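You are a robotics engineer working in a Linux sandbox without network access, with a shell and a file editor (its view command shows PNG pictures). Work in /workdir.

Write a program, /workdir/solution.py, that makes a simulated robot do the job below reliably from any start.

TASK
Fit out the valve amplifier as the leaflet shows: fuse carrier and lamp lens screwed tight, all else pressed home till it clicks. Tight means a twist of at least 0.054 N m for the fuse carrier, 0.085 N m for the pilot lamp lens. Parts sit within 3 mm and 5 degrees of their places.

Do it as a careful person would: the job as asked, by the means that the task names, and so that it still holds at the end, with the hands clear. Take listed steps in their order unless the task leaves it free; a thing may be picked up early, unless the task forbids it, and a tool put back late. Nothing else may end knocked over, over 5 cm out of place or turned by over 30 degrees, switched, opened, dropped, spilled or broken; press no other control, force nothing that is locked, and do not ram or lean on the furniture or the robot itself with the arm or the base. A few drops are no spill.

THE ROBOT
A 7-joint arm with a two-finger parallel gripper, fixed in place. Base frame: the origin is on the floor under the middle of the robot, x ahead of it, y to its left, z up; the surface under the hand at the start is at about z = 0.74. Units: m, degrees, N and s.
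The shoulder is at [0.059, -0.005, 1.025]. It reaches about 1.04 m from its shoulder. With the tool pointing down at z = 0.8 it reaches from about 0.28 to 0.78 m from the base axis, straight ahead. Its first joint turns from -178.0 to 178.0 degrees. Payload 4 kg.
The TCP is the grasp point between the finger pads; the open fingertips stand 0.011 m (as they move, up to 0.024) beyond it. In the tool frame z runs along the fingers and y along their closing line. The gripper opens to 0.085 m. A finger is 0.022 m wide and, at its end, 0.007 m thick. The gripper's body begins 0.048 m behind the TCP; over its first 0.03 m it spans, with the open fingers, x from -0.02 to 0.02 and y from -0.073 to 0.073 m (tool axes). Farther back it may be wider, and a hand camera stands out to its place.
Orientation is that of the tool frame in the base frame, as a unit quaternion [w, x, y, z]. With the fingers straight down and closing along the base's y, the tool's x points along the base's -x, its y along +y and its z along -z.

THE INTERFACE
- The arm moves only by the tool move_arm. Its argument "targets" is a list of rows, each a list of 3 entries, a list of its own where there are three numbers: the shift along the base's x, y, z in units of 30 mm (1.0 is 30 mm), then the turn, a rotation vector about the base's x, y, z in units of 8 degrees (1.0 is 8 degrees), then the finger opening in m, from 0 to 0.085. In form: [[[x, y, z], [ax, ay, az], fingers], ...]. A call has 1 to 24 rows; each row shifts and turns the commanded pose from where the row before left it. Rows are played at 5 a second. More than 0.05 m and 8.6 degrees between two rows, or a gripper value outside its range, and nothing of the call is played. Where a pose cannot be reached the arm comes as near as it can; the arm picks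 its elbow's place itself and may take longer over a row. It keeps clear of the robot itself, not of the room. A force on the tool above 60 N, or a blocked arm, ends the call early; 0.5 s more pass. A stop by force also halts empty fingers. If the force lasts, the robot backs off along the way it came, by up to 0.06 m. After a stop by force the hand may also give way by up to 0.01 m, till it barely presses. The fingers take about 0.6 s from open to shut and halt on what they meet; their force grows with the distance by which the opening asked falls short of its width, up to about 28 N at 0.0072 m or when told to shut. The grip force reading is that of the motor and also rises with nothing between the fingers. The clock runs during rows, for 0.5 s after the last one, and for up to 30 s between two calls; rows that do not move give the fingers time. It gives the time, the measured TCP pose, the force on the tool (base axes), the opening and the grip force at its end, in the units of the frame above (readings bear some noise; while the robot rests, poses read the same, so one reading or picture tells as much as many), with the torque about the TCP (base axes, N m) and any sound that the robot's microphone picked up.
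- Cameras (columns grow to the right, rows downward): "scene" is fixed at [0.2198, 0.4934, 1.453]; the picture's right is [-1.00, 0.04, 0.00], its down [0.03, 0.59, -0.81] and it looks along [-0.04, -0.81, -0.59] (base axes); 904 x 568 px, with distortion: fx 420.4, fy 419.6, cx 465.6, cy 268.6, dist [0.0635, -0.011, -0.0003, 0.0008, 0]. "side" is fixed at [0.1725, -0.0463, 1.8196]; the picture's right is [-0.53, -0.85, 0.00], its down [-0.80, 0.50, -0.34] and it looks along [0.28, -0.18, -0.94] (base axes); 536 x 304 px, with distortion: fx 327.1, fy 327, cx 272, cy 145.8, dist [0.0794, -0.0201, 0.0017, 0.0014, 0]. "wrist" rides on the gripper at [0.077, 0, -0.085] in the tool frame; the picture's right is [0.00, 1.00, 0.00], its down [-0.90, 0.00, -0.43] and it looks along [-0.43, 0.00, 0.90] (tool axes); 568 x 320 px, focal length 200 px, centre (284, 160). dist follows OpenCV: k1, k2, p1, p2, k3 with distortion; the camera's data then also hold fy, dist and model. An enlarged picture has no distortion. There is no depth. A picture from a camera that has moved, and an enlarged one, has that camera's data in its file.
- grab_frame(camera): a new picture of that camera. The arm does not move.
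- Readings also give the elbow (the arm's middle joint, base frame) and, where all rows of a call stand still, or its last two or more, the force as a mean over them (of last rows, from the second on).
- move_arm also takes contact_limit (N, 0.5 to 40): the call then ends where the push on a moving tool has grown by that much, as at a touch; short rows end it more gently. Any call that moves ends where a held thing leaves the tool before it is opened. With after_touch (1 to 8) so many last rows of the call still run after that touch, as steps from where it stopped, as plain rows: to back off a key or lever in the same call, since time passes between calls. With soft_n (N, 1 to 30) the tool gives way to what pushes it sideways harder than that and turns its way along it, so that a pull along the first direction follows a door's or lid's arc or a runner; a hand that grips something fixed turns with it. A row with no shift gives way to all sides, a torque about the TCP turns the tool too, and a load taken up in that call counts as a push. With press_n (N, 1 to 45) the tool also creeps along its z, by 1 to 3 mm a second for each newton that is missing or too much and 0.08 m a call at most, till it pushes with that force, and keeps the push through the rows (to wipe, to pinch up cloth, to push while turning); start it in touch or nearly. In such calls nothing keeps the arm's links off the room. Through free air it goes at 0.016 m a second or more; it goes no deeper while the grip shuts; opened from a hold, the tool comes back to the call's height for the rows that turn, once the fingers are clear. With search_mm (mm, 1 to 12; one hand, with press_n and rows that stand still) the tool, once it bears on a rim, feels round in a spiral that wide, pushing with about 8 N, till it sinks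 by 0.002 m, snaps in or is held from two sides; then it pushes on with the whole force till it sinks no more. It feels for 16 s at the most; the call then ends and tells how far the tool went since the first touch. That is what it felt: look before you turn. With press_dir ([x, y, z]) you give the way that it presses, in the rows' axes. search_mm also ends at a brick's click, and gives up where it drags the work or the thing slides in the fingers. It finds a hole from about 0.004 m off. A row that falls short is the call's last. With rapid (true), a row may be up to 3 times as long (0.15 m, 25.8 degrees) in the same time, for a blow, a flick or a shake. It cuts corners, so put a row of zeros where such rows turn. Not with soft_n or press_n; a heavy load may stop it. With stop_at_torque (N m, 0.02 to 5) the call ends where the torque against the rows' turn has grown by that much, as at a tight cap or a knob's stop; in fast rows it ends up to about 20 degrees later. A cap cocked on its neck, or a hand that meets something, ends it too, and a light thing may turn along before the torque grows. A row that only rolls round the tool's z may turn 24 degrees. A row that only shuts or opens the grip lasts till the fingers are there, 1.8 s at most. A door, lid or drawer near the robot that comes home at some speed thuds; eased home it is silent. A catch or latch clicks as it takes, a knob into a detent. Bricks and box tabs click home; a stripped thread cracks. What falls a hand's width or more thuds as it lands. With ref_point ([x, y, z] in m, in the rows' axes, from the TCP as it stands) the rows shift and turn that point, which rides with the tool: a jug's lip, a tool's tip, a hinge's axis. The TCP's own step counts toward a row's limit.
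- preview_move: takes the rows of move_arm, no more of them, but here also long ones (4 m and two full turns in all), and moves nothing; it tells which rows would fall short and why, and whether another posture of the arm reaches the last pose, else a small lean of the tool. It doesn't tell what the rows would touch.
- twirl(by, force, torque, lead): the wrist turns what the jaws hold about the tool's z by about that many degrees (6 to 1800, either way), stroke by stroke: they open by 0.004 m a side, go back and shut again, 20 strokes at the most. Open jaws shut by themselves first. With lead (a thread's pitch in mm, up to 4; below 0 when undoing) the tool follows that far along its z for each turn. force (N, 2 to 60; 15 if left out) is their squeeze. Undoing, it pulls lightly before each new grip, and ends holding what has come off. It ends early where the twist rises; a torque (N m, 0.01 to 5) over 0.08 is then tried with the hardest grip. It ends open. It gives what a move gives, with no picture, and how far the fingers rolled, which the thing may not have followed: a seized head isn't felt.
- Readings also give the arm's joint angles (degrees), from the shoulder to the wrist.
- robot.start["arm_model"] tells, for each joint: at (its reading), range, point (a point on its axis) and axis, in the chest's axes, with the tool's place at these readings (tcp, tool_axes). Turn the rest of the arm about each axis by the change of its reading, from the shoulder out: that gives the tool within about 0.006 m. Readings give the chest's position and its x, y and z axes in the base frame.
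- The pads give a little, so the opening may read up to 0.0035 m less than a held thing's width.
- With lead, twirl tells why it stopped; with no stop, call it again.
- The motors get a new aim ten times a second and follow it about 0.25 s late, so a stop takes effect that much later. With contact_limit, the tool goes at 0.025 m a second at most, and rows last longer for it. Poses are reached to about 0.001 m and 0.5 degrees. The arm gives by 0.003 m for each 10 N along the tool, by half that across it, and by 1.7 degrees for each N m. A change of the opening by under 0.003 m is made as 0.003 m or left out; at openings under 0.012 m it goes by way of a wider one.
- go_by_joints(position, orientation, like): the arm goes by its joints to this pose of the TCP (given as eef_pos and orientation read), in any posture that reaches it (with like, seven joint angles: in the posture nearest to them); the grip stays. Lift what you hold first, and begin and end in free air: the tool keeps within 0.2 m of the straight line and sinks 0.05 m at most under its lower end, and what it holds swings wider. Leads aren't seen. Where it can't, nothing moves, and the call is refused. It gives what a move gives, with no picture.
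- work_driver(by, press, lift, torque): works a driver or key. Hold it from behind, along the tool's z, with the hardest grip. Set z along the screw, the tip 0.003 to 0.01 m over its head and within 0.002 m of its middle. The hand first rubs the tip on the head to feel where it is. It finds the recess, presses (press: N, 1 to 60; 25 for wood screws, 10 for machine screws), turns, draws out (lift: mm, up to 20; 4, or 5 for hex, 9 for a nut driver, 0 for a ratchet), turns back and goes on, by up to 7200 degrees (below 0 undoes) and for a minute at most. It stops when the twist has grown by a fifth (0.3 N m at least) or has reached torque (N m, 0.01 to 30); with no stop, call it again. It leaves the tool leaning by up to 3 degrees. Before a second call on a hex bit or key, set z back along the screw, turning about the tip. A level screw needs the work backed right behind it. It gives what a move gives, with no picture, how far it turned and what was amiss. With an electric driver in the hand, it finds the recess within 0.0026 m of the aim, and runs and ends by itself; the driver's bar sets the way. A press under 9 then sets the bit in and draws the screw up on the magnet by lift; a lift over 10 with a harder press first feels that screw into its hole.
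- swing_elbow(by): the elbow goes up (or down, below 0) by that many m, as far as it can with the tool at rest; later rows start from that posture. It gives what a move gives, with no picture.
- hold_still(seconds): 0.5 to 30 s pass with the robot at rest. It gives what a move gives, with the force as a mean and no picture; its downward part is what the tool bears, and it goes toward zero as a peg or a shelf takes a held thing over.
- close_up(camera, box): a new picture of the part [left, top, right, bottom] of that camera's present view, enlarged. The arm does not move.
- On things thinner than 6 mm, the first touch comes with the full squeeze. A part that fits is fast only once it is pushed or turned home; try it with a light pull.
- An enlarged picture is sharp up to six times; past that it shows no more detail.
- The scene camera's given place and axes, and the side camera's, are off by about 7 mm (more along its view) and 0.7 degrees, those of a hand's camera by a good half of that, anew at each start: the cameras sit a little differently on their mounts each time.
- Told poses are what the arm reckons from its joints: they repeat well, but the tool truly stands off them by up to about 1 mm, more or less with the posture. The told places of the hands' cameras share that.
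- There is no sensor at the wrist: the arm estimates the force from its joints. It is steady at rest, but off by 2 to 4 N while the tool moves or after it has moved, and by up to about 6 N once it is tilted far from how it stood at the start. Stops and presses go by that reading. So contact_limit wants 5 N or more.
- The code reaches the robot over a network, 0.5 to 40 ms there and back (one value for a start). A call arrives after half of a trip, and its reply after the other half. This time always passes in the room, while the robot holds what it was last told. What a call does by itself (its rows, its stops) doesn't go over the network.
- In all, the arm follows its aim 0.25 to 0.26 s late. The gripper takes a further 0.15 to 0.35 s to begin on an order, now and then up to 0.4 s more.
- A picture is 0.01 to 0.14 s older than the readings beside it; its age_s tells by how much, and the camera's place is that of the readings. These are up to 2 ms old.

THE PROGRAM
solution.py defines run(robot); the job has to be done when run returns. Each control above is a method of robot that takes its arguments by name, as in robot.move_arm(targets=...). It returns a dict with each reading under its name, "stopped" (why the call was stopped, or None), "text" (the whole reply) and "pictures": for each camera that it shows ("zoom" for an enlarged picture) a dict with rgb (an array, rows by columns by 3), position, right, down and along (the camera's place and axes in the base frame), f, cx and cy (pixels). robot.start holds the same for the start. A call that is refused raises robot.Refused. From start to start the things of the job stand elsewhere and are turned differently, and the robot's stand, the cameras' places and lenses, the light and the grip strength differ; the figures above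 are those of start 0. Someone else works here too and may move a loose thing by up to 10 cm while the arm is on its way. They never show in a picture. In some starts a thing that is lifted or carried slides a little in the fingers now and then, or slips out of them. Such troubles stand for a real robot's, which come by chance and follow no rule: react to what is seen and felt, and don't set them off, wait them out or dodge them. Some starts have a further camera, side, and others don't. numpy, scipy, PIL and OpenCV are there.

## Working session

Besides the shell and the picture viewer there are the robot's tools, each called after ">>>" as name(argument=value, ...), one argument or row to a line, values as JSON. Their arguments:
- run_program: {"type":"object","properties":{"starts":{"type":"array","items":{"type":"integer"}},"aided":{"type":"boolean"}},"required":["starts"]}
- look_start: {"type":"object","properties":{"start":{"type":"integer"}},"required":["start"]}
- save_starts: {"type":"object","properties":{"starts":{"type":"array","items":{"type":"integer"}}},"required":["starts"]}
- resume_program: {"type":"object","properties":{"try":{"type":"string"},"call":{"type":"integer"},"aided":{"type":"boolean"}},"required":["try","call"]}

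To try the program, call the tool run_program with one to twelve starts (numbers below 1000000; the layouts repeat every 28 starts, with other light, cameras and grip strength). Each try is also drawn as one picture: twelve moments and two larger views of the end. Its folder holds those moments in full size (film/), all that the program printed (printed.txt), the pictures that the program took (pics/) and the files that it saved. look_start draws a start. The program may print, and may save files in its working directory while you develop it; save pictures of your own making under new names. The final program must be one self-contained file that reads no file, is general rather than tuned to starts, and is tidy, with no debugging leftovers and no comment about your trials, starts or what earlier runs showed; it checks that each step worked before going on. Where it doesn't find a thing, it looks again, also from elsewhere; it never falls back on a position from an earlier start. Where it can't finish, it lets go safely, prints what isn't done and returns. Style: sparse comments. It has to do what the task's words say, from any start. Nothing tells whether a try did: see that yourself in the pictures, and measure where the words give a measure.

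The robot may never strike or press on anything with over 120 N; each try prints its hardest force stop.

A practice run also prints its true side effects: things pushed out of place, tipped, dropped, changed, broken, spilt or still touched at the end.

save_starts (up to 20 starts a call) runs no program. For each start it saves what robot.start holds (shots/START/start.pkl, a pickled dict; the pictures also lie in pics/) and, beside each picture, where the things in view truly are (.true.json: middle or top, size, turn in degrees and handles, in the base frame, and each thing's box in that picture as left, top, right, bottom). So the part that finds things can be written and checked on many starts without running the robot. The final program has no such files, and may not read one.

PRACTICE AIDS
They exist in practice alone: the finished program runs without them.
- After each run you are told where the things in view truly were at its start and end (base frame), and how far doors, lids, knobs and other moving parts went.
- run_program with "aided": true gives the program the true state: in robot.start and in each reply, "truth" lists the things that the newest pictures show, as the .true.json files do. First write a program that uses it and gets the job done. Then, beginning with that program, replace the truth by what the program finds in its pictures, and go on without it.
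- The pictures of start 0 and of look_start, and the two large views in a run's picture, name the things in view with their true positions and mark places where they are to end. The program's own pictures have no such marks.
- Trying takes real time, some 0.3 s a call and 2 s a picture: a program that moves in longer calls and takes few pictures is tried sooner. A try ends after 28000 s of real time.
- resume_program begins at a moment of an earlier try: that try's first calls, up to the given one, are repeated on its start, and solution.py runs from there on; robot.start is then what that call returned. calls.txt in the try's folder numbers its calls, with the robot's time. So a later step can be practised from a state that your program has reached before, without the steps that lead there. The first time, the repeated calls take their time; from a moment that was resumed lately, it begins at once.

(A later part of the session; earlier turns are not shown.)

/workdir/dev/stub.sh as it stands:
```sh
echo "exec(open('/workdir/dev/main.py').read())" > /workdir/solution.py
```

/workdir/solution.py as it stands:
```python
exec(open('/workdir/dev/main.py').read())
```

```bash
cd /workdir && cat src/h_survey.py src/i_grasp.py
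```

```text
# ---------------------------------------------------------------- finding the parts

SURVEY = ((0.36, 0.03, ((180, 35), (-90, 5), (-70, 45))),  # x, y and the (azimuth, tilt) to look from
          (0.33, -0.19, ((0, 35), (90, 25), (180, 40), (-90, 35))),
          (0.0, -0.21, ((0, 30), (-90, 30), (180, 30))),
          (-0.33, -0.19, ((0, 40), (90, 25), (-90, 35), (180, 35))),
          (-0.40, 0.05, ((-100, 45), (-60, 5), (0, 40))),
          (-0.19, 0.04, ((0, 0), (-90, 30))),
          (0.08, 0.03, ((0, 0),)))
CELL = 0.003
LEAST_SCORE = 0.18
FIELD_LOW, FIELD_CELLS = np.array([-0.64, -0.41, TABLE + 0.002]), (440, 235, 50)
DIRECTIONS = np.vstack([slant(np.arange(count) * 360 / count, np.full(count, tilt)) for tilt, count in
                        ((0, 1), (22, 8), (45, 12), (68, 18), (90, 30), (112, 18), (135, 10), (180, 1))])


def carve(views, world, known):
    """Cells that look loose from all sides, and their mean maps."""
    nx, ny, nz = FIELD_CELLS
    votes, counts = np.zeros((2, nz, ny, nx), np.uint16)
    for view in views:
        h, w = view.room.shape
        fall = view.rays(np.stack(np.meshgrid(np.arange(w), np.arange(h)), -1))[..., 2]
        lowest = np.where((view.room > 0) & (fall < 0), (view.at[2] + fall * view.room - FIELD_LOW[2]) / CELL, 255)
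        image = np.dstack([view.maps[..., 0] * 255, lowest.clip(0, 255)]).astype(np.uint8)
        lens = np.array([[view.focal[0], 0, view.centre[0]], [0, view.focal[1], view.centre[1]], [0, 0, 1]])
        for k in range(nz):
            plane = lens @ view.axes.T @ np.c_[CELL * EX, CELL * EY, FIELD_LOW + k * CELL * UP - view.at]
            loose, floor = cv2.split(cv2.warpPerspective(image, plane, (nx, ny), borderValue=(0, 255),
                                                         flags=cv2.INTER_NEAREST | cv2.WARP_INVERSE_MAP))
            seen = (floor <= k) & (plane[2, 0] * np.arange(nx) + plane[2, 1] * np.arange(ny)[:, None] > -plane[2, 2])
            votes[k] += loose * seen
            counts[k] += seen
    cells = np.argwhere((counts >= 2) & (votes > 165 * counts))[:, ::-1]
    points = FIELD_LOW + CELL * cells
    cells = cells[(world.distance(points, reach=0.005, loose=False) > MM) & (distance_to(known, points) > 0.003)]
    points = FIELD_LOW + CELL * cells
    maps, count = np.zeros((len(cells), 4)), np.full((len(cells), 1), 0.3)
    for view in views:
        pixels, depth = view.project(points), (points - view.at) @ view.axes[:, 2]
        seen = np.flatnonzero(view.inside(pixels) & (depth > 0))
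        column, row = np.round(pixels[seen]).astype(int).T
        shown = view.room[row, column] > depth[seen]
        maps[seen[shown]] += view.maps[row, column][shown]
        count[seen[shown]] += 1
    return cells, maps / count


def spread_out(middle, axis, scores, apart, count):
    """The best poses that differ in place or direction."""
    order, chosen = np.argsort(-scores), []
    while len(order) and len(chosen) < count:
        i = order[0]
        chosen.append(i)
        order = order[(np.linalg.norm(middle[order] - middle[i], axis=1) > apart) | (axis[order] @ axis[i] < 0.85)]
    return middle[chosen], axis[chosen]


def rough_poses(kind, cells, maps, world):
    """Poses whose axis runs through cells of the right colours: any way round, and standing."""
    volume = np.zeros(FIELD_CELLS, np.int32)
    volume[tuple(cells.T)] = np.arange(1, len(cells) + 1)
    heights = np.linspace(max(kind.peg * 0.6, 0.003), kind.length - 0.003, 7)
    finish = np.array([FINISHES[kind.finishes[i - 1]] for i in np.searchsorted(kind.heights, heights)])
    value = np.vstack([np.zeros(4), maps]) @ finish[:, 1:5].T + finish[:, 0]
    anchor = 6 if kind is SHIELD else 5
    seeds = cells[(value[1:, anchor] > 0.1) & (cells.sum(1) % 2 == 0)]
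    seeds = seeds[::len(seeds) // 12000 + 1]
    if not len(seeds):
        return
    scores = 0
    for k, height in enumerate(heights):
        at = seeds[:, None] + np.round(DIRECTIONS * (height - heights[anchor]) / CELL).astype(int)
        scores = scores + value[volume.ravel()[np.ravel_multi_index(at.T, FIELD_CELLS, mode="clip").T], k]
    for best in (np.argpartition(-scores, 3, 1)[:, :3], np.zeros((len(seeds), 1), int)):
        axis = DIRECTIONS[best].reshape(-1, 3)
        middle = np.repeat(FIELD_LOW + CELL * seeds, best.shape[1], 0) + axis * (kind.length / 2 - heights[anchor])
        merit = np.take_along_axis(scores, best, 1).ravel()
        order = np.argsort(-merit)
        order = order[np.unique(np.c_[middle // 0.005, axis // 0.5][order], axis=0, return_index=True)[1]]
        order = order[np.argsort(-merit[order])[:5000]]
        middle, axis, merit = middle[order], axis[order], merit[order]
        hover, _, sink = rest_gaps(kind, middle, axis, world, spacing=kind.length / 2)
        if best.shape[1] == 1:
            merit[hover + sink > 0.003] -= 100
        middle, axis = spread_out(middle, axis, merit - 0.4 * (hover + 2 * sink) / MM, 0.006, 220 * best.shape[1])
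        yield np.vstack([middle, middle]), np.vstack([axis, -axis])


def candidates(kind, cells, maps, views, world, count):
    """Likely poses of a kind of part."""
    score = resting_score(kind, views, world)
    pools = [spread_out(middle, axis, score(middle, axis), 0.012, 8 + 5 * count)
             for middle, axis in rough_poses(kind, cells, maps, world)]
    if pools:
        pools = [spread_out(*climb(score, *map(np.vstack, zip(*pools)), 0.003, 12, 5, tries=14), 0.012, 6 + 4 * count)]
    pools += [(hole[None] + UP * (kind.length / 2 + rise), UP[None])
              for hole, play in holes_for(kind) for rise in np.arange(0, play + MM, 0.006)]
    if not pools:
        return []
    return [Part.about(kind, *pose) for pose in zip(*climb(score, *map(np.vstack, zip(*pools)), 0.002, 8, 8))]


def handle_scores(handles, views):
    """Legs that stand mirror what they stand on, so they count only for a handle that lies."""
    pieces = zip(*[handle.pieces() for handle in handles])
    bar, left, _, right, _ = (region_score(same[0].kind, *map(np.array, zip(*[(p.middle, p.axis) for p in same])), views)
                              for same in pieces)
    return np.where([handle.axis[2] > 0.9 for handle in handles], bar, 0.4 * bar + 0.3 * (left + right))


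def climb_handle(handle, views):
    """The pose near this one that agrees best with the colours seen; a standing handle is left as it is."""
    chance = np.random.default_rng(0)
    for scale in np.geomspace(1, 0.15, 20) if handle.axis[2] < 0.9 else [0]:
        moves = scale * chance.normal(size=(20, 2, 3)) * (chance.random((20, 2, 3)) < 0.4)
        options = [handle] + [handle.moved(0.007 * shift, 0.15 * spin) for shift, spin in moves]
        scores = handle_scores(options, views)
        handle = replace(options[scores.argmax()], score=scores.max())
    return handle


def handle_candidates(cells, maps, views, world):
    """Handles in their holes, and handles with their bar on a steel rod that lies somewhere."""
    handles = [part for part in HOLDERS + [seat.home for seat in SEATS] if part.kind is HANDLE]
    lying = []
    for bar in candidates(BAR, cells, maps, views, world, 2):
        for up, along in itertools.product(heading(np.arange(0, 360, 10)) @ bar.frame.T, (-0.012, 0, 0.012)):
            foot = bar.middle + along * bar.axis - BAR_HEIGHT * up
            if bar.score > LEAST_SCORE and abs(up[2]) < 0.7:
                lying.append(Part(HANDLE, foot, np.c_[np.cross(bar.axis, up), bar.axis, up]))
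    if lying:
        gaps = world.distance(np.array([handle.skin(0.02) for handle in lying]), reach=0.01, loose=False).min(1)
        scores = handle_scores(lying, views) - 20 * np.abs(gaps)
        handles += [lying[i] for i in np.argsort(-scores)[:8] if scores[i] > 0.5 * LEAST_SCORE]
    return [climb_handle(handle, views) for handle in handles]


def overlap(a, b):
    """How deep two parts lie in each other."""
    balls = []
    for part in (a, b):
        rows = []
        for piece in part.pieces():
            length = piece.kind.length
            h = np.linspace(0.12, 0.88, 9) * length
            rows.append(np.c_[piece.at(h), np.minimum(piece.kind.radius_at(h), np.minimum(h, length - h))])
        balls.append(np.vstack(rows))
    a, b = balls[0][:, None], balls[1]
    return (a[..., 3] + b[:, 3] - np.linalg.norm(a[..., :3] - b[:, :3], axis=-1)).max()


def best_set(options, wanted):
    """The choice of parts, clear of each other, that explains the most."""
    options = [part for part in options if part.score > LEAST_SCORE and part.kind in wanted]
    if not options:
        return []
    kinds = set(wanted)
    rules = [[part.kind is kind for part in options] for kind in kinds]
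    for a, b in itertools.combinations(options, 2):
        if np.linalg.norm(a.middle - b.middle) < 0.1 and overlap(a, b) > 0.005:
            rules.append([part in (a, b) for part in options])
    limits = [wanted.count(kind) for kind in kinds] + [1] * (len(rules) - len(kinds))
    sizes = [sum(piece.kind.length * piece.kind.radius for piece in part.pieces()) ** 0.5 / MM for part in options]
    gains = [(part.score - 0.8 * LEAST_SCORE) * size for part, size in zip(options, sizes)]
    choice = milp(-np.array(gains), integrality=1, bounds=(0, 1), constraints=(np.array(rules, float), 0, limits),
                  options={"time_limit": 60})
    return [part for part, taken in zip(options, choice.x) if taken > 0.5]


def cloth_heaps(cells):
    """Cylinders that fill the rags lying on the table."""
    ground = np.zeros(FIELD_CELLS[:2], bool)
    ground[tuple(cells[cells[:, 2] == 1, :2].T)] = True
    inward = ndimage.distance_transform_edt(ndimage.binary_closing(np.pad(ground, 3, "edge"), iterations=3))[3:-3, 3:-3]
    spots = np.argwhere(inward[::8, ::8] >= 5) * 8
    return [(FIELD_LOW + CELL * np.r_[spot, 0], UP, min(0.01 + 1.2 * CELL * inward[tuple(spot)], 0.07), 0.016)
            for spot in spots]


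def find_parts(views, world, wanted, known):
    """The wanted parts that the views show, and the heaps of cloth."""
    cells, maps = carve(views, world, known)
    cloth = maps[:, 0] - maps[:, 1:].sum(1) > 0.6
    free = np.flatnonzero(~cloth)
    options = handle_candidates(cells[free], maps[free], views, world) if HANDLE in wanted else []
    found = best_set([part for part in options if part.axis[2] > 0.9], wanted)
    for kinds in ((RECTIFIER, POWER, SHIELD), (SMALL, LENS), (FUSE, BULB, CREAM_KNOB, BLACK_KNOB)):
        sure = [part for part in found if part.score > 0.35 and (part.kind.radius > 0.012 or part.axis[2] > 0.9)]
        left = free[distance_to(sure, FIELD_LOW + CELL * cells[free]) > 0.003]
        options += [part for kind in kinds if kind in wanted
                    for part in candidates(kind, cells[left], maps[left], views, world, wanted.count(kind))]
        options = [part for part in options if all(overlap(part, other) < 0.005 for other in known
                                                   if (part.kind, other.kind) not in ((LENS, BULB), (SHIELD, SMALL)))]
        found = best_set(options, wanted)
    return found, cloth_heaps(cells[cloth])


# ---------------------------------------------------------------- choosing a grasp

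PAD_HALF, PAD_LENGTH = 0.011, 0.035
SIDE_GAP = 3 * MM


@dataclass(eq=False)
class Grasp:
    """A pose of the tool in a part's frame."""
    p: np.ndarray
    r: np.ndarray
    width: float
    cost: float = 0.0

    @property
    def tilt(self):
        return angle_between(self.r[:, 2], -UP)


def gap_to(part, p, r, opening):
    balls = hand_balls(round(opening, 4))
    return (distance_to([part], p[..., None, :] + balls[:, :3] @ r.T) - balls[:, 3]).min(-1)


def pinches(kind, low, high, tilts, backs):
    """Grasps of a turned part, between two heights, with the fingers coming from its x side."""
    heights = np.arange(low, high, 0.5) * MM
    width = round(2 * kind.radius_at(heights).max(), 4)
    tip = tip_reach(width)
    for tilt, side, back, depth in itertools.product(tilts, (1, -1), backs, (-3.4, 0, 3.5, 8)):
        along = -slant(0, tilt)
        r = np.c_[np.cross(side * EY, along), side * EY, along]
        p = (high - back) * MM * UP + (depth * MM - tip) * along
        x, _, z = ((heights[:, None] * UP - p) @ r).T
        bite = np.min([PAD_HALF - np.abs(x), tip - z, z - tip + PAD_LENGTH], 0) / MM
        contact = 0.5 * (bite > 0).sum()
        if contact >= 7 and bite.max() >= 3 and back <= high - low + 8 and (tilt > 10 or not depth):
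            yield Grasp(p, r, width, max(22 - contact, 0) / 12 + max(6 - bite.max(), 0) / 3)


@functools.lru_cache(maxsize=None)
def grasps_of(kind):
    """All sound grasps of a kind of part, the best first."""
    part = Part(kind, np.zeros(3), np.eye(3))
    if kind is HANDLE:
        bar = part.pieces()[0]
        rolls = [Part(BAR, bar.foot, np.c_[up, np.cross(EY, up), EY]) for up in slant(0, np.arange(-90, 91, 15))]
        grasps = [Grasp(roll.foot + roll.frame @ g.p, roll.frame @ g.r, g.width, g.cost)
                  for roll in rolls for g in pinches(BAR, 0, 70, (90, 70, 50), (35,))]
    else:
        grasps = [grasp for low, high in kind.grips for grasp in
                  pinches(kind, low, high, (0, 4, 15, 30, 45, 60, 75, 90, 110, 130, 145), (2, 5, 8, 11, 15, 21, 29))]
    grasps = [grasp for grasp in grasps if gap_to(part, grasp.p, grasp.r, grasp.width + 1.5 * MM) > 0]
    for grasp in grasps:
        grasp.cost += grasp.tilt / 30
    return sorted(grasps, key=lambda grasp: grasp.cost)


@functools.lru_cache(maxsize=None)
def end_grasps_of(kind):
    """Grasps of a short part from end to end, good only to move it."""
    if kind.length > 0.062:
        return []
    return [Grasp(kind.length / 2 * UP + aside * MM * EY + (tip_reach(kind.length) - 0.005) * EX,
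                  np.c_[-side * EY, side * UP, -EX], round(kind.length, 4), 3 + abs(aside) / 7)
            for aside in (0, 3.5, -3.5, 7, -7) for side in (1, -1)]


def tool_poses(grasps, part):
    """For each grasp, the tool's poses all round the part."""
    if part.kind is HANDLE:
        frames = part.frame @ turn(UP, np.array([0, 180]))
    else:
        x = unit(np.cross(np.cross(part.axis, UP if abs(part.axis[2]) < 0.98 else EX), part.axis))
        frames = np.c_[x, np.cross(part.axis, x), part.axis] @ turn(UP, np.arange(0, 360, 15))
    p, r = np.array([grasp.p for grasp in grasps]), np.array([grasp.r for grasp in grasps])
    return part.foot + np.einsum("sij,gj->gsi", frames, p), frames @ r[:, None]


def way_up(part):
    """The first move of a part that is taken up: out of its hole, if it stands in one."""
    holes = [hole for hole, _ in holes_for(part.kind)] if part.axis[2] > 0.9 else []
    if any(np.linalg.norm(part.foot[:2] - hole[:2]) < 0.006 for hole in holes):
        tops = [seat.clear for seat in SEATS
                if seat.home.kind is part.kind and np.linalg.norm(part.foot[:2] - seat.home.foot[:2]) < 0.006]
        return part.axis * (max(tops, default=part.foot[2] + part.kind.peg) + 0.006 - part.foot[2])
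    return 0.008 * UP


def way_down(seat):
    return (seat.clear + 0.010 - seat.home.foot[2]) * UP


@dataclass
class Pick:
    grasp: Grasp
    p: np.ndarray
    r: np.ndarray
    start: np.ndarray
    opening: float
    settled: Part  # the part as it lies once the fingers have shut
    cost: float


class Planner:
    """Weighs grasps by the room that the hand and the arm have where a part lies and where it is to go."""

    def __init__(self, mover):
        self.mover, self.arm, self.world = mover, mover.arm, mover.world
        self.failed = []

    def strain(self, grasps, part, lift, without=None, spare=2 * SIDE_GAP, least=LEAST_GAP):
        """The tool's poses round the part and their cost, infinite where the hand cannot be."""
        p, r = tool_poses(grasps, part)
        shape = p.shape[:2]
        p, r = p.reshape(-1, 3), r.reshape(-1, 3, 3)
        widths = np.repeat([grasp.width for grasp in grasps], shape[1])
        cost = np.full(len(p), np.inf)
        for width in set(widths):
            some = np.flatnonzero((widths == width) & (r[:, 2, 2] < 0.1))
            if not len(some):
                continue
            q, room = self.arm.kin.inverse(p[some], r[some])
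            room = np.minimum(room, self.arm.kin.room_beside(p[some] + lift, r[some], q))
            balls = np.unique(np.vstack([hand_balls(round(min(width + extra, FULL_OPEN), 4))
                                         for extra in np.linspace(0, spare, 2 + int(spare / 0.02))]), axis=0)
            balls[:, 3] += 0.03 * np.maximum(-balls[:, 2], 0)
            gap = np.where(room > 3 * (least - LEAST_GAP) / MM, 0.01, -1)
            for group in (balls[:, 3] > 0.016, balls[:, 3] < 0.002, (balls[:, 3] >= 0.002) & (balls[:, 3] <= 0.016)):
                free = gap > least
                gap[free] = np.minimum(gap[free], self.world.clearance(
                    p[some[free]], r[some[free]], balls[group], reach=balls[group, 3].max() + 0.01, without=without))
            awkward = np.maximum(8 - room, 0) / 8 + np.maximum(20 - np.abs(q[:, 5]), 0) / 10 + np.abs(q[:, 6]) / 900
            cost[some] = np.where(gap > least, awkward + np.maximum(5 - gap / MM, 0) / 3, np.inf)
        return p.reshape(*shape, 3), r.reshape(*shape, 3, 3), cost.reshape(shape)

    def way_out(self, p, r, opening, part, least=LEAST_GAP):
        """The point, clear of the part, from which the open hand slides straight to this pose."""
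        rising, q = unit(UP - r[:, 1] * r[2, 1]), self.arm.kin.inverse(p, r)[0]
        for way in (-r[:, 2], unit(rising - r[:, 2]), rising):
            line = p + np.arange(0, 0.1, 0.005)[:, None] * way
            gaps = gap_to(part, line, r, opening)
            line = line[:5 + np.argmax(np.r_[gaps[4:-1] > 0.012, True])]
            rs, balls = np.broadcast_to(r, (len(line), 3, 3)), body_balls(opening)
            if (gaps.min() > 0 and self.world.clearance(line, rs, balls, without=part).min() > least
                    and self.arm.kin.room_beside(line, rs, q).min() > -4
                    and self.mover.stations(line[-1], r, q, balls)):
                return line[-1]
        return None

    def pick(self, part, grasps, weigh, settled=None, spare=2 * SIDE_GAP):
        """The best pick of the part; weigh gives what the grasps cost afterwards."""
        settled, options = settled or part, []
        for i in range(0, len(grasps), 30):
            chunk = grasps[i:i + 30]
            if len(options) >= 20 and chunk[0].cost > options[4][0]:
                break
            after = weigh(chunk)
            chunk, after = [grasp for grasp, a in zip(chunk, after) if a < np.inf], after[after < np.inf]
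            if chunk:
                p, r, cost = self.strain(chunk, settled, way_up(settled), part, spare)
                for other in self.failed:
                    cost += 3 * ((np.linalg.norm(p - other.p, axis=-1) < 0.015)
                                 & (np.linalg.norm(r - other.r, axis=(-1, -2)) < 0.6))
                options += [(cost[g, s] + after[g] + chunk[g].cost, chunk[g], p[g, s], r[g, s])
                            for g, s in np.argwhere(cost < np.inf)]
                options.sort(key=lambda option: option[0])
        for cost, grasp, p, r in options[:40]:
            loaded = body_balls(grasp.width, settled.seen_from(p, r))
            if not self.mover.stations(p + way_up(settled), r, self.arm.kin.inverse(p, r)[0], loaded, part):
                continue
            for extra in (0.010, 0.005, 0):
                opening = min(grasp.width + spare + extra, FULL_OPEN)
                if not extra or self.world.clearance(p, r, body_balls(opening), without=part) > extra / 3:
                    start = self.way_out(p, r, opening, part)
                    if start is not None:
                        return Pick(grasp, p, r, start, opening, settled, cost)
        return None

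    def pick_for(self, part, seat):
        """A pick that also serves to put the part on its seat."""
        return self.pick(part, [grasp for grasp in grasps_of(part.kind) if grasp.tilt < 91],
                         lambda grasps: self.strain(grasps, seat.home, way_down(seat), part)[2].min(1))

    def pick_to_move(self, part):
        """Any pick, if need be one that turns or shifts a lying part as the fingers shut."""
        def weigh(grasps):
            return np.array([abs(grasp.tilt - 75) / 60 - grasp.tilt / 30 + 3 for grasp in grasps])

        aside = unit(np.cross(part.axis, UP) + 1e-9)
        sides, ends = grasps_of(part.kind), end_grasps_of(part.kind)
        ways = [(sides, 0, 0, 6), (sides, 3, 0, 6), (sides, 0, 20, 22), (ends, 0, 0, 6), (sides, 7, 0, 14),
                (sides, 0, 42, 45)]  # shift, turn and spare opening
        for grasps, shift, spin, spare in ways:
            for sign in (1, -1) if shift or spin else (0,):
                settled = part.moved(sign * shift * MM * aside, np.radians(sign * spin) * UP)
                found = self.pick(part, grasps, weigh, settled, spare * MM)
                if found:
                    return found
        return None

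    def places(self, grasp, target, lift, without=None):
        """Poses of the tool that hold the part at the target, the best first."""
        p, r, cost = (x[0] for x in self.strain([grasp], target, lift, without, least=0))
        cost = cost + np.abs(self.arm.kin.inverse(p, r)[0] - self.arm.q).max(-1) / 300 + 12 * np.abs(r[:, 2, 1])
        return [(cost[i], p[i], r[i]) for i in np.argsort(cost) if cost[i] < np.inf]

    def open_spots(self):
        """A few places on the table, well away from the other parts and in easy reach."""
        spots = np.array([[x, y, TABLE] for x in np.arange(-0.30, 0.41, 0.05) for y in (-0.23, -0.26, -0.29)])
        crowding = np.maximum(0.1 - distance_to(self.world.loose, spots), 0) / 0.01
        stretch = np.abs(np.linalg.norm((spots - self.arm.kin.shoulder)[:, :2], axis=1) - 0.5) / 0.08
        return spread_out(spots, np.tile(UP, (len(spots), 1)), -crowding - stretch - (spots[:, 1] < -0.28), 0.12, 3)[0]

    def lay_downs(self, grasp):
        """Tool poses that put the load down in the open, first those from which it goes straight to its seat."""
        kind = self.arm.load.kind
        seat = next(seat for seat in SEATS if seat.home.kind is kind and seat.home not in self.world.fitted)
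        onward = [g for g in grasps_of(kind) if g.tilt < 91]
        onward = [g for g, cost in zip(onward, self.strain(onward, seat.home, way_down(seat))[2].min(1)) if cost < 2]
        spots, options = self.open_spots(), []
        for tilts in ((90,) if kind.peg else (0, 90), (72,), (55,)):
            for spot, tilt, yaw in itertools.product(spots, tilts, range(0, 360, 30)):
                if yaw and not tilt:
                    continue
                frame = turn(UP, yaw) @ turn(EY, tilt)
                target = Part(kind, spot - frame[:, 2] * kind.length / 2, frame)
                target = target.moved((TABLE - target.skin()[:, 2].min()) * UP)
                rolling_off = abs(target.axis[0]) * (1 if tilt == 90 else 20)
                for cost, p, r in self.places(grasp, target.moved(MM * UP), 0.02 * UP)[:1]:
                    fitting = [g for g in onward if (g.tilt > 25) == (tilt > 0)][:40]
                    then = min(self.strain(fitting, target, 0.01 * UP)[2].min(1) + [g.cost for g in fitting]
                               if fitting else [20])
                    options.append((cost + rolling_off + min(then, 20), p, r))
            if options:
                break
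        return [(p, r) for _, p, r in sorted(options, key=lambda option: option[0])]
```

```bash
cd /workdir && cat src/j_scout.py src/k_hands.py src/l_main.py
```

```text
# ---------------------------------------------------------------- keeping track of the parts


class Scout:
    """Finds the loose parts and measures how they lie."""

    def __init__(self, eyes):
        self.eyes, self.arm, self.world = eyes, eyes.arm, eyes.mover.world
        self.cast, self.doubted, self.swing = None, None, 0

    def change_sides(self):
        """Later looks are from other sides than the last ones."""
        self.swing = {0: 25, 25: -25, -25: 0}[self.swing]

    def survey(self, seats):
        """Looks the whole bench over for the parts of these seats."""
        world = self.world
        placed = [part for part in world.loose if any(stands_in(part, seat) for seat in seats)]
        wanted = [seat.home.kind for seat in seats if not any(stands_in(part, seat) for part in placed)]
        world.unseen = UNSEEN
        views = []
        for x, y, sides in SURVEY:
            for azimuth, tilt in sides:
                toward = slant(azimuth + self.swing, tilt)
                with contextlib.suppress(Unreachable):
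                    views.append(self.eyes.go_and_see(np.array([x, y, 0.76]), toward, 0.33, 0.33))
        if len(views) < 8:
            raise Trouble("the bench cannot be looked over")
        self.cast = colour_cast(views[::4], world)
        views = [sort_pixels(view, world, self.cast) for view in views]
        found, world.heaps = find_parts(views, world, wanted, world.fitted + placed)
        world.loose, world.unseen = placed + found, []

    def look(self, part, toward=None):
        span = max(0.07, 1.25 * np.hypot(part.kind.length, 2 * part.kind.radius))
        if toward is None:
            view = self.eyes.wrist(part.middle, span)
        else:
            view = self.eyes.go_and_see(part.middle, toward, 0.2, span, part)
        return sort_pixels(view, self.world, self.cast)

    def others(self, part):
        return [other for other in self.world.loose + self.world.fitted if other is not part]

    def guesses(self, part, views, rounds=2):
        """The poses near this one, one each way round, that agree best with the colours seen."""
        if part.kind is HANDLE:
            return [climb_handle(part, views)]
        score = resting_score(part.kind, views, self.world)
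        for _ in range(rounds):
            shifts = np.array([0, 4, -4, 0, 4, -4 if part.kind is not FUSE else FUSE.peg / MM])
            middles = part.middle + shifts[:, None] * MM * part.axis
            poses = climb(score, middles, np.repeat([part.axis, -part.axis], 3, 0), 0.003, 8, 8)
            parts = [Part.about(part.kind, *pose) for pose in zip(*poses)]
            parts = [max(same, key=lambda option: option.score) for same in (parts[:3], parts[3:])]
            part = max(parts, key=lambda option: option.score)
        return parts

    def refine(self, part, views, others):
        """Sets a part on the edges seen, and square on the bench if it nearly stands."""
        chance = np.random.default_rng(0)
        best = snap_to_edges(part, views, others=others)
        for shift, spin in chance.normal(size=(16, 2, 3)):
            trial = snap_to_edges(best.moved(1.2 * MM * shift, 0.07 * spin), views, reach=3, others=others)
            best = max(best, trial, key=lambda option: option.score)
        plumb = UP * np.sign(best.axis[2])
        if angle_between(best.axis, plumb) > np.degrees(0.0032 / best.kind.length):
            return best
        best = best.moved(np.zeros(3), np.cross(best.axis, plumb))
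        return snap_to_edges(best, views, spins=[UP] * (best.kind is HANDLE), reach=1, others=others)

    def measure(self, part, views):
        """The part as the views show it, whichever end is up; None if it is not there."""
        guesses = self.guesses(part, views)
        for elsewhere in find_parts(views, self.world, [part.kind], self.others(part))[0]:
            if elsewhere.score > max(0.3, *(guess.score + 0.08 for guess in guesses)):
                guesses = self.guesses(elsewhere, views)
        best, test = max(guess.score for guess in guesses), END_TESTS.get(part.kind)
        if best < (0.3 if part.kind is FUSE else 0.5 * LEAST_SCORE):  # a knob looks like the fuse carrier's cap
            return None
        options = []
        for guess in guesses:
            if test or guess.score > best - 0.2:
                sharp = self.refine(guess, views, self.others(part))
                options.append((guess.score + 2 * sharp.score + (test(sharp, views) if test else 0), sharp))
        return max(options, key=lambda option: option[0])[1]

    def examine(self, part, again=True):
        """Measures a loose part from close by."""
        side = self.swing + (bearing(part.axis) if abs(part.axis[2]) < 0.9 else 0)
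        sides = (side, 45), (side + (90 if abs(side) > 90 else -90), 40), (side + 180, 45)
        seen = self.measure(part, [self.look(part, slant(*side)) for side in sides])
        if seen is None or seen.score < 0.09:
            raise Lost(f"a {part.kind.name} is not where it was")
        self.world.loose[self.world.loose.index(part)] = seen
        if again and (np.linalg.norm(seen.middle - part.middle) > 0.018 or abs(seen.axis @ part.axis) < 0.7):
            return self.examine(seen, again=False)
        return seen

    def confirm(self, part):
        """Makes sure, from where the hand is, that the part still lies as it was measured."""
        if self.doubted is not None and np.linalg.norm(self.doubted.middle - part.middle) < 0.002:
            return
        view = self.look(part)
        colours = max(guess.score for guess in self.guesses(part, [view], rounds=1))
        edges = snap_to_edges(part, [view], (EX, EY), [], reach=1.5, others=self.others(part)).score
        if colours < -0.2 or edges < max(0.45 * part.score, 0.08):
            self.doubted = part
            raise Trouble(f"a {part.kind.name} seems to have been moved")

# ---------------------------------------------------------------- handling a part

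TOUCH, PROBE, MOST_PUSH = 6, 10, 36  # N
STIFFNESS = 1.5 / MM


def squared(load):
    """A part in the tool frame, as the shutting fingers centre it."""
    across = load.frame[:, 1] if load.kind is HANDLE else load.axis
    endwise = abs(across[1]) > 0.7
    load = load.moved(np.zeros(3), np.cross(across, unit(across * (EY if endwise else 1 - EY))))
    if load.kind is HANDLE:
        return load.moved(-load.at(BAR_HEIGHT)[1] * EY)
    y = EX if endwise else EY
    return replace(load, frame=np.c_[np.cross(y, load.axis), y, load.axis]).moved(-load.middle[1] * EY)


class Hands:
    """Takes parts up, puts them down, presses and screws them."""

    def __init__(self, scout, planner):
        self.scout, self.planner = scout, planner
        self.arm, self.world, self.mover = planner.arm, planner.world, planner.mover
        self.idle_force = np.zeros(3)
        self.source = None

    @property
    def held(self):
        return self.arm.load.carried(self.arm.p, self.arm.r)

    @property
    def grasp(self):
        load = self.arm.load
        return Grasp(-load.foot @ load.frame, load.frame.T, round(self.arm.width, 4))

    def grip(self, part, pick):
        arm, name = self.arm, part.kind.name
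        arm.fingers(pick.opening)
        self.planner.failed.append(pick)
        if not self.mover.travel(pick.start, pick.r, rest=2):
            raise Trouble(f"no way to the {name}")
        self.scout.confirm(part)
        arm.line(pick.p, pick.r, step=0.008, contact_limit=8, rest=0)
        if np.linalg.norm(arm.p - pick.p) > 0.003:
            arm.line(pick.start)
            raise Trouble(f"something is in the way of the {name}")
        arm.fingers(0)
        if abs(arm.width - pick.grasp.width) > 0.0035:
            arm.fingers(pick.opening)
            arm.line(pick.start)
            raise Lost(f"the fingers missed the {name}")
        self.planner.failed.pop()
        self.world.loose.remove(part)
        self.source, arm.load = pick, squared(pick.settled.seen_from(arm.p, arm.r))

    def take(self, part, pick):
        self.grip(part, pick)
        self.arm.line(self.arm.aim[0] + way_up(pick.settled), step=0.008)

    def hover(self, grasp, target, lift, without=None):
        """Brings the hand to over the target; gives the tool's pose at the target."""
        arm = self.arm
        for _, p, r in self.planner.places(grasp, target, lift, without)[:8]:
            leaves = not grasp.width or self.planner.way_out(p, r, grasp.width + 2 * SIDE_GAP, target, 0) is not None
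            if leaves and self.mover.travel(p + lift, r, rest=2):
                self.idle_force, arm.snapped = arm.force, False
                return p, r
        raise Trouble(f"no way to the seat of the {target.kind.name}")

    def ease(self):
        """Takes the push off."""
        self.arm.line(self.arm.p + 0.5 * MM * UP, self.arm.r)

    def let_go(self):
        """Opens and draws back; gives the part as it was left."""
        arm, part = self.arm, self.held
        self.ease()
        arm.load = None
        for spare, least in ((0.014, LEAST_GAP), (0.009, LEAST_GAP), (2 * SIDE_GAP, LEAST_GAP), (2 * SIDE_GAP, -MM)):
            opening = min(arm.width + spare, FULL_OPEN)
            away = self.planner.way_out(arm.p, arm.r, opening, part, least)
            if away is not None:
                break
        self.world.loose.append(part)
        arm.fingers(opening)
        arm.play([STILL] * 2)
        arm.line(arm.p - 0.04 * arm.r[:, 2] if away is None else away, step=0.012)
        return part

    def lower(self, p, r):
        """Lets the load down at this pose of the tool, if there is a way to it."""
        if not self.mover.travel(p + 0.018 * UP, r):
            return None
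        self.arm.line(p - 0.008 * UP, r, step=0.004, contact_limit=TOUCH)
        return self.let_fall()

    def let_fall(self):
        """Lets go of a part that touches the ground; a slanting one then comes to lie."""
        part = self.let_go()
        slope = np.arcsin(part.axis[2].clip(-1, 1))
        if 0.15 < abs(slope) < 1.1:
            skin = part.skin()
            pivot = skin[skin[:, 2].argmin()]
            r = turn(np.cross(UP, part.axis), np.degrees(slope))
            part = part.carried(pivot - r @ pivot, r)
            part = self.world.loose[-1] = part.moved((max(pivot[2], TABLE) - part.skin()[:, 2].min()) * UP)
        return part

    def put_down(self):
        """Lays the load in the open; failing that, where it came from or right below the hand."""
        arm = self.arm
        for p, r in [*self.planner.lay_downs(self.grasp)[:12], (self.source.p, self.source.r)]:
            part = self.lower(p, r)
            if part:
                return part
        arm.line(arm.p + (TABLE - 0.005 - self.held.skin()[:, 2].min()) * UP, step=0.004, contact_limit=TOUCH)
        return self.let_fall()

    def push(self, p, most):
        """Pushes down step by step till it clicks, the force is that much or the tool is well past the point.

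        The arm yields sideways as it pushes; each step takes that back, so that it stays over the point.
        """
        arm = self.arm
        for _ in range(45):
            force = arm.force - self.idle_force
            if arm.snapped or arm.p[2] < p[2] - 0.003 or force[2] > most:
                break
            drift = (arm.p - p - force / STIFFNESS) * [1, 1, 0] * (force[2] > 2)
            arm.play([(-0.5 * drift.clip(-0.003, 0.003) - 2 * MM * UP, np.zeros(3)), STILL])

    def feel_round(self):
        """Feels round on a rim for the hole; tells whether the load seems to have found it."""
        arm, before = self.arm, self.arm.p[2]
        self.ease()
        ended = arm.play([STILL] * 4, press_n=PROBE, press_dir=(-UP).tolist(), search_mm=6)
        if not ended:  # only a stop brings the commanded pose back to the measured one
            arm.play([(-0.005 * UP, np.zeros(3))] * 6, contact_limit=TOUCH)
        return "bears again" in (ended or "") or arm.p[2] < before - 2.6 * MM

    def insert(self, seat):
        """Sets the load into its seat and, unless it is to be screwed, presses it home."""
        arm = self.arm
        p, r = self.hover(self.grasp, seat.home, way_down(seat))
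        mouth = p[2] + 0.6 * (seat.rim - seat.home.foot[2]) + 1.3 * MM
        arm.line(p - MM * UP, r, step=0.005, contact_limit=TOUCH, rest=0)
        touched, planned = arm.p[2], p
        self.push(p, PROBE)
        entered = arm.p[2] < max(touched - MM, mouth)
        for searched in (False, True):
            if entered and not seat.torque:
                self.push(p, MOST_PUSH)
            if arm.snapped:
                return arm.learn(planned)
            if arm.p[2] < (mouth if seat.torque else p[2] + 0.003):
                return
            if not searched:
                entered = self.feel_round()
                if seat.home.kind.length < 0.05:
                    p = np.r_[arm.p[:2], p[2]]
        self.ease()
        arm.line(np.r_[arm.p[:2], max(p[2], arm.p[2] - 0.005)] + way_down(seat), step=0.008)
        raise Trouble("it does not find its way in")

    def press_on(self, part, seat):
        """Presses a part that stands in its seat home with the shut fingertips."""
        arm, kind = self.arm, seat.home.kind
        arm.line(arm.p + 0.02 * UP)
        arm.fingers(0)
        top = BAR_HEIGHT + BAR.radius if kind is HANDLE else kind.length
        tip = Grasp(top * UP - tip_reach(0) * hand_axes(0, 4)[:, 2], hand_axes(0, 4), 0)
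        p, r = self.hover(tip, seat.home, (part.foot[2] - seat.home.foot[2] + 0.02) * UP, part)
        arm.line(p, r, step=0.005, contact_limit=TOUCH, rest=0)
        self.push(p, MOST_PUSH)
        home = arm.snapped or abs(arm.p[2] - p[2]) < 1.2 * MM
        self.ease()
        arm.line(p + 0.03 * UP, r)
        if not home:
            raise Trouble("it does not click home")

    def regrip(self, part):
        """Takes a part that stands in its seat from straight above."""
        upright = [grasp for grasp in grasps_of(part.kind) if grasp.tilt < 6]
        pick = self.planner.pick(part, upright, lambda grasps: np.zeros(len(grasps)))
        if pick is None:
            raise Trouble("no room to turn it")
        self.grip(part, pick)
        self.idle_force = self.arm.force

    def screw(self, seat):
        """Turns the load home till the wrist feels the torque."""
        arm, rolled = self.arm, 0
        self.push(arm.p - 2 * MM * UP, 4)
        for _ in range(3):
            reply = arm.call("twirl", by=900, force=25, torque=seat.torque, lead=1.0)
            arm.opening = arm.width
            rolled += abs(reply["fingers rolled"])
            if "rose to the torque" in reply["text"]:
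                break
        else:
            raise Trouble("it does not get tight")
        if rolled < 500 and self.held.foot[2] > seat.home.foot[2] + 1.5 * MM:
            arm.call("twirl", by=-rolled - 120, force=25, lead=-1.0)
            arm.fingers(0)
            raise Trouble("it sticks on its thread")


# ---------------------------------------------------------------- the job

ATTEMPTS = 9
FITS_OVER = {LENS: BULB, SHIELD: SMALL}


class Fitter:
    def __init__(self, robot):
        self.arm, self.world = Arm(robot), World()
        self.mover = Mover(self.arm, self.world)
        self.eyes = Eyes(self.mover)
        self.scout, self.planner = Scout(self.eyes), Planner(self.mover)
        self.hands = Hands(self.scout, self.planner)
        self.open_seats = list(SEATS)
        self.stale = True

    def parts_for(self, seat):
        """The loose parts that suit the seat; for what is missing it looks again from elsewhere."""
        for surveys in itertools.count():
            parts = [part for part in self.world.loose if part.kind is seat.home.kind]
            if parts and not self.stale or surveys == 3:
                return parts
            if surveys:
                self.scout.change_sides()
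            self.scout.survey(self.open_seats)
            self.stale = not surveys and len(self.world.loose) < len(self.open_seats)

    def move_out(self, part):
        """Lays a part in the open, if the hand can get at it."""
        pick = self.planner.pick_to_move(part)
        if pick is None:
            return None
        self.hands.take(part, pick)
        return self.hands.put_down()

    def clear_way(self, part):
        """Moves a neighbour that keeps the hand from the part."""
        loose = self.world.loose
        near = [other for other in sorted(loose, key=lambda other: distance_to([other], part.middle))
                if other is not part][:5]
        for group in [[other] for other in near] + [near[:count] for count in range(2, len(near) + 1)]:
            self.world.loose = [other for other in loose if other not in group]
            helps = self.planner.pick_to_move(part)
            self.world.loose = loose
            for other in group[::-1] if helps else ():
                if self.planner.pick_to_move(other):
                    return self.move_out(self.scout.examine(other))
        raise Trouble(f"the {part.kind.name} is out of the hand's reach")

    def fetch(self, part, seat):
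        """Gets a measured part into the hand, held so that it can go on its seat."""
        for _ in range(5):
            pick = self.planner.pick_for(part, seat)
            if pick:
                return self.hands.take(part, pick)
            moved = self.move_out(part)
            if moved is None:
                self.clear_way(part)
            part = self.scout.examine(moved or part)
        raise Trouble(f"no grasp suits the {part.kind.name}")

    def choose(self, parts, seat):
        def cost(part):
            if stands_in(part, seat):
                return -1
            pick = self.planner.pick_for(part, seat)
            return pick.cost if pick else 100 - part.score
        return min(parts, key=cost) if len(parts) > 1 else parts[0]

    def fit(self, seat, parts, afresh):
        """Puts one of the parts on the seat; unless afresh, one that already stands in it is only made fast."""
        arm, hands = self.arm, self.hands
        part, clicked = self.scout.examine(self.choose(parts, seat)), False
        if afresh or not stands_in(part, seat):
            self.fetch(part, seat)
            hands.insert(seat)
            clicked = arm.snapped
            if not seat.torque or hands.grasp.tilt > 6:
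                part = hands.let_go()
                if not clicked:
                    part = self.scout.examine(part)
                    if not stands_in(part, seat):
                        raise Trouble("it does not stand in its seat")
        if seat.torque:
            if arm.load is None:
                hands.regrip(part)
            hands.screw(seat)
            part = hands.let_go()
        elif not clicked:
            hands.press_on(part, seat)
        self.world.loose.remove(part)
        self.world.fitted.append(seat.home)
        self.open_seats.remove(seat)

    def free_hand(self):
        if self.arm.load is not None:
            self.arm.play([STILL] * 2)
            seated = any(stands_in(self.hands.held, seat) for seat in self.open_seats)
            self.hands.let_go() if seated else self.hands.put_down()

    def attend(self, seat):
        if any(other.home.kind is FITS_OVER.get(seat.home.kind) and other.label == seat.label
               for other in self.open_seats):
            return
        self.planner.failed, self.scout.swing = [], 0
        for attempt in range(ATTEMPTS):
            try:
                self.free_hand()
                parts = self.parts_for(seat)
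                if parts:
                    self.fit(seat, parts, afresh=attempt % 3 == 2)
                return
            except Trouble as trouble:
                print(f"{seat.home.kind.name}, {seat.label}: {trouble}")
                self.scout.change_sides()
                self.stale |= isinstance(trouble, Lost) or attempt % 3 == 2

    def work(self):
        locate_bench(self.arm, self.eyes)
        for seat in SEATS:
            self.attend(seat)
        self.free_hand()
        self.mover.travel(np.array([0, -0.2, 1.0]), hand_axes(90))


def run(robot):
    fitter = Fitter(robot)
    try:
        fitter.work()
    except Trouble as trouble:
        print(trouble)
    for seat in fitter.open_seats:
        print(f"not done: {seat.home.kind.name}, {seat.label}")
```

```bash
cd /workdir && cat dev/main.py dev/hooks.py dev/S && (time python3 dev/sim.py '[(0,0,0)]' -q 2>&1 | tail -15)
```

```text
exec(open('/workdir/dev/exp.py').read())
import json,os,traceback,builtins
from PIL import Image
CFG=json.load(open('/workdir/dev/cfg.json'))
LOG=open('log.txt','w'); T0=time.time()
KN={k.name:k for k in ALL}
def log(*a): builtins.print(*a,file=LOG,flush=True)
SAID={}
def print(*a):
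    log('PRINT',*a); SAID[a[0]]=SAID.get(a[0],0)+1
    if SAID[a[0]]>=CFG.get('same',3) and not a[0].startswith('('): raise Abort('same')
class Spy:
    def __init__(s,robot): s.robot=robot; s.start=robot.start; s.n=0; s.w={}; s.truth=[]; s.F=None; s.Refused=robot.Refused; s.t=0
    def __getattr__(s,k):
        f=getattr(s.robot,k)
        def g(**a):
            t0=time.time(); r=f(**a); s.w[k]=s.w.get(k,0)+time.time()-t0; s.n+=1; s.t=r.get('time',s.t)
            if r.get('pictures'): s.truth=r.get('truth',[])
            skip=('time','eef_pos','orientation','force','ft_torque','width','grasp_force','joint angles','elbow','joints allow','chest','mean force')
            extra=[l for l in r['text'].split('\n') if not l.startswith(skip)]
            if s.F and 'eef_pos' in r and k not in('close_up','grab_frame'):
                A=s.F.arm; p=(np.array(r['eef_pos'])-A.origin)@A.axes*1000
                log(f"    c{s.n} t{s.t:.0f} {k} {len(a.get('targets',[])) or ''} {({x:y for x,y in a.items() if x not in('targets','press_dir','like','position','orientation')}) or ''} p {p.round(1)} F {(np.array(r.get('mean force',r['force']))@A.axes).round(1)} w {r['width']*1000:.1f} J {np.round(r['joint angles']).astype(int).tolist()}",extra or '')
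            elif any('heard' in l for l in extra): log('    c',s.n,k,extra)
            return r
        return g
def true_of(part):
    A=SPY.F.arm; T=[t for t in things(A,SPY.truth,TN[part.kind])]
    return min(T,key=lambda t:np.linalg.norm(t['c']-part.middle),default=None)
def vs(part,r=None):
    t=true_of(part)
    if t is None: return 'no truth'
    e=(part.middle-t['c'])*1000
    return f"err {(e if r is None else e@r).round(1)} tilt {angle_between(part.axis,UP):.1f}/{t['tilt']}"
NP=[0]
def pic(name,views,parts):
    NP[0]+=1
    if CFG.get('pics',1): Image.fromarray(np.hstack([overlay(v,parts) for v in views])).save(f'{NP[0]:03d}_{name}.jpg',quality=90)
    return NP[0]
def dump(name,views,**k):
    if CFG.get('dump',1): pickle.dump(dict(k,cast=SPY.F.scout.cast,views=[dict({a:b for a,b in v.picture.items()},at=v.at,axes=v.axes,hand=v.hand,tag='') for v in views]),open(f'{NP[0]:03d}_{name}.pkl','wb'))
def ser(p): return (p.kind.name,p.foot,p.frame,p.score)
def des(t): return Part(KN[t[0]],*t[1:])
def gd(k): return f"tilt {k.grasp.tilt:3.0f} cam{'+' if k.grasp.r[2,0]>0 else '-'} w {k.grasp.width*1000:.0f} open {k.opening*1000:.0f} h {(k.grasp.p+tip_reach(k.grasp.width)*k.grasp.r[:,2])[2]*1000:.0f} lean {angle_between(k.r[:,2],-UP):3.0f} cost {k.cost:.1f}"
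def hook(cls,name):
    def deco(g):
        f=getattr(cls,name); setattr(cls,name,lambda s,*a,**k:g(f,s,*a,**k))
    return deco
exec(open('/workdir/dev/hooks.py').read())
_locate=locate_bench
def locate_bench(arm,eyes):
    F=SPY.F; n=None
    if CFG.get('resume'):
        S=pickle.load(open(CFG['resume'],'rb')); eyes.mount=S['mount']; arm.reading=SPY.robot.start; arm.aim=arm.p,arm.r; arm.set_bench(*S['bench']); arm.opening=S['opening']
        W=F.world; W.loose=[des(t) for t in S['loose']]; W.heaps=S['heaps']; W.unseen=[]; F.scout.cast=S['cast']; F.stale=S['stale']; SPY.n=S['n']
        W.fitted=[s.home for i,s in enumerate(SEATS) if i not in S['open']]; F.open_seats=[SEATS[i] for i in S['open']]
        CFG['seats']=[i for i in CFG.get('seats') or range(19) if i>=S['seat']]
        return
    if CFG.get('cached'):
        n=which(SPY)
        if n is not None and os.path.exists(f'/workdir/data/{n}/found.pkl'):
            o,yaw,eyes.mount=pickle.load(open(f'/workdir/dev/cal{n}.pkl','rb')); arm.set_bench(o,yaw)
            W=F.world; W.loose=[des(t) for t in pickle.load(open(f'/workdir/data/{n}/found.pkl','rb'))]; W.heaps=pickle.load(open(f'/workdir/data/{n}/heap.pkl','rb')); W.unseen=[]
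            F.scout.cast=colour_cast(loadviews(f'/workdir/data/{n}/shots.pkl')[:20:4],W); F.stale=False
            arm.by_joints(np.array([0,-0.2,1.0]),hand_axes(90,0)); return
    _locate(arm,eyes); log('bench',arm.origin,arm.yaw,eyes.mount,'shoulder',arm.kin.shoulder)
@hook(Fitter,'__init__')
def _(f,s,robot): f(s,robot); SPY.F=s
@hook(Fitter,'attend')
def _(f,s,seat):
    i=SEATS.index(seat)
    if CFG.get('seats') and i not in CFG['seats']: return
    W=s.world; pickle.dump(dict(first=SPY.start,mount=s.eyes.mount,bench=(s.arm.origin,s.arm.yaw),opening=s.arm.opening,loose=[ser(p) for p in W.loose],heaps=W.heaps,cast=s.scout.cast,stale=s.stale,n=SPY.n,seat=i,open=[SEATS.index(x) for x in s.open_seats]),open(f'state{i}.pkl','wb'))
    log(f'== seat {i} {seat.home.kind.name} {seat.label} call {SPY.n} sim {SPY.t:.0f} real {time.time()-T0:.0f}')
    return f(s,seat)
_run=run
def run(robot):
    global SPY
    SPY=Spy(robot)
    if CFG.get('resume'): SPY.start=pickle.load(open(CFG['resume'],'rb'))['first']
    try:
        if CFG.get('seats'):
            F=Fitter(SPY); F.work()
        else: _run(SPY)
    except Exception:
        log(traceback.format_exc()); builtins.print(traceback.format_exc()[-120:])
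    builtins.print(len(SPY.F.open_seats),'open;',str(SAID)[:500])
    log(f'END sim {SPY.t:.0f} real {time.time()-T0:.0f} calls {SPY.n} cpu {time.process_time():.0f} wait {({k:round(v) for k,v in SPY.w.items()})}')
@hook(Scout,'survey')
def _(f,s,wanted):
    log('  survey'); seen=[]; g=s.eyes.go_and_see
    def spy(*a,**k): v=g(*a,**k); seen.append(v); return v
    s.eyes.go_and_see=spy
    try: f(s,wanted)
    finally: del s.eyes.go_and_see
    NP[0]+=1; dump('survey',seen,fitted=[ser(p) for p in s.world.fitted],wanted=[k.home.kind.name for k in wanted])
    log(f'  survey #{NP[0]} found {len(s.world.loose)}/{len(wanted)}'); [log('      ',desc(p)) for p in s.world.loose]
@hook(Scout,'examine')
def _(f,s,part,**kw):
    try: b=f(s,part,**kw)
    except Trouble:
        k=pic('lost',s.views,[part]); dump('examine',s.views,part=ser(part),others=[ser(p) for p in s.others(part)]); log(f'  examine #{k} LOST',desc(part),vs(part)); raise
    k=pic('examine',s.views,[b]); t=true_of(b); dump('examine',s.views,part=ser(part),others=[ser(p) for p in s.others(b)],truth=t)
    log(f'  examine #{k}',desc(b),vs(b),'moved',((b.middle-part.middle)*1000).round(1),round(angle_between(b.axis,part.axis))); return b
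@hook(Scout,'look')
def _(f,s,*a,**k): s.last=f(s,*a,**k); return s.last
@hook(Scout,'confirm')
def _(f,s,part):
    s.last=None
    try: return f(s,part)
    finally:
      if s.last is not None:
        g=max(s.guesses(part,[s.last],1),key=lambda g:g.score); e=snap_to_edges(part,[s.last],(EX,EY),[],others=s.others(part))
        k=pic('confirm',[s.last],[part]); dump('confirm',[s.last],part=ser(part),others=[ser(p) for p in s.others(part)],truth=true_of(part))
        log(f'  confirm #{k} region {g.score:.2f} off {((g.middle-part.middle)*1000).round(1)} edge {e.score:.2f} off {((e.middle-part.middle)*1000).round(1)}',vs(part))
@hook(Scout,'measure')
def _(f,s,part,views): s.views=views; return f(s,part,views)
@hook(Hands,'take')
def _(f,s,part,pick): log('  take',gd(pick),'at',(pick.p*1000).round(1)); return f(s,part,pick)
@hook(Hands,'hover')
def _(f,s,*a):
    p,r=f(s,*a); log('  hover',(p*1000).round(1),'lean',round(angle_between(r[:,2],-UP)),'az',round(bearing(r[:,0])))
    if s.arm.load is not None:
        w=s.held; v=s.scout.look(w); k=pic('held',[v],[w]); dump('held',[v],part=ser(w),truth=true_of(w)); log(f'  held #{k} | before',vs(w),'|')
    return p,r
@hook(Hands,'put_down')
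def _(f,s,*a): log('  put_down'); b=f(s,*a); log('  put at',desc(b)); return b
@hook(Fitter,'fit')
def _(f,s,seat,*a,**k):
    f(s,seat,*a,**k)
    v=s.scout.look(seat.home); k=pic('done',[v],[seat.home]); dump('done',[v],part=ser(seat.home),truth=true_of(seat.home)); log(f'  done #{k}',vs(seat.home))

@hook(Hands,'press_on')
def _(f,s,*a): print('(press_on)'); return f(s,*a)
@hook(Fitter,'clear_way')
def _(f,s,*a): log('  clear_way'); return f(s,*a)
class Abort(Exception): pass
@hook(Fitter,'free_hand')
def _(f,s,*a):
    if time.time()-T0>CFG.get('limit',3000): raise Abort('time')
    return f(s,*a)
#!/usr/bin/env python3
# summary of a batch: final errors, in-hand errors, sounds
import sys,glob,re
for d in sorted(glob.glob(f'/workdir/runs/{sys.argv[1]}*')):
    L=open(d+'/log.txt').read().split('\n'); out=[]; seat=''
    for l in L:
        if l.startswith('== seat'): seat=l.split()[2]
        m=re.search(r'done #(\d+) err \[(.*?)\] tilt [\d.]+/(\d+)',l)
        if m:
            e=[float(x) for x in m[2].split()]; n=sum(x*x for x in e)**.5
            if n<30 and (n>1.8 or int(m[3])>2): out.append(f's{seat} done#{m[1]} {e} t{m[3]}')
        m=re.search(r'held #(\d+).*before err \[(.*?)\] tilt [\d.]+/(\d+)',l)
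        if m:
            e=[float(x) for x in m[2].split()]; n=sum(x*x for x in e)**.5
            if n<30 and (n>2.5 or int(m[3])>3): out.append(f's{seat} held#{m[1]} {e} t{m[3]}')
        m=re.search(r"c(\d+) .*heard: ([^']*)",l)
        if m and m[2]!='snap': out.append(f's{seat} c{m[1]} {m[2]}')
    print(d.split('/')[-1],'search',sum('search_mm' in l for l in L),'put',sum('put at' in l for l in L),'|','; '.join(out))
== 0 0 0 open 0 cpu 22 motion 623
real	0m22.186s
user	0m22.254s
sys	0m0.239s
```

```bash
cd /workdir && sh dev/stub.sh && df -h /workdir | tail -1 && du -sh runs && cat > dev/mon.sh <<'E'
while true; do echo "$(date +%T) $(free -m | awk '/Mem/{print $3,$7}') $(ps -eo rss,comm | grep -i python | awk '{s+=$1; n++; if($1>m)m=$1} END{print n,s/1024,m/1024}')" >> /workdir/tmp/mem.txt; sleep 15; done
E
rm -f tmp/mem.txt; nohup sh dev/mon.sh >/dev/null 2>&1 &
sleep 2; cat /workdir/tmp/mem.txt
```

```text
/dev/vda        252G  7.0G   75G   9% /
5.4G	runs
09:21:36 381 3603 1 25.0391 25.0391
```

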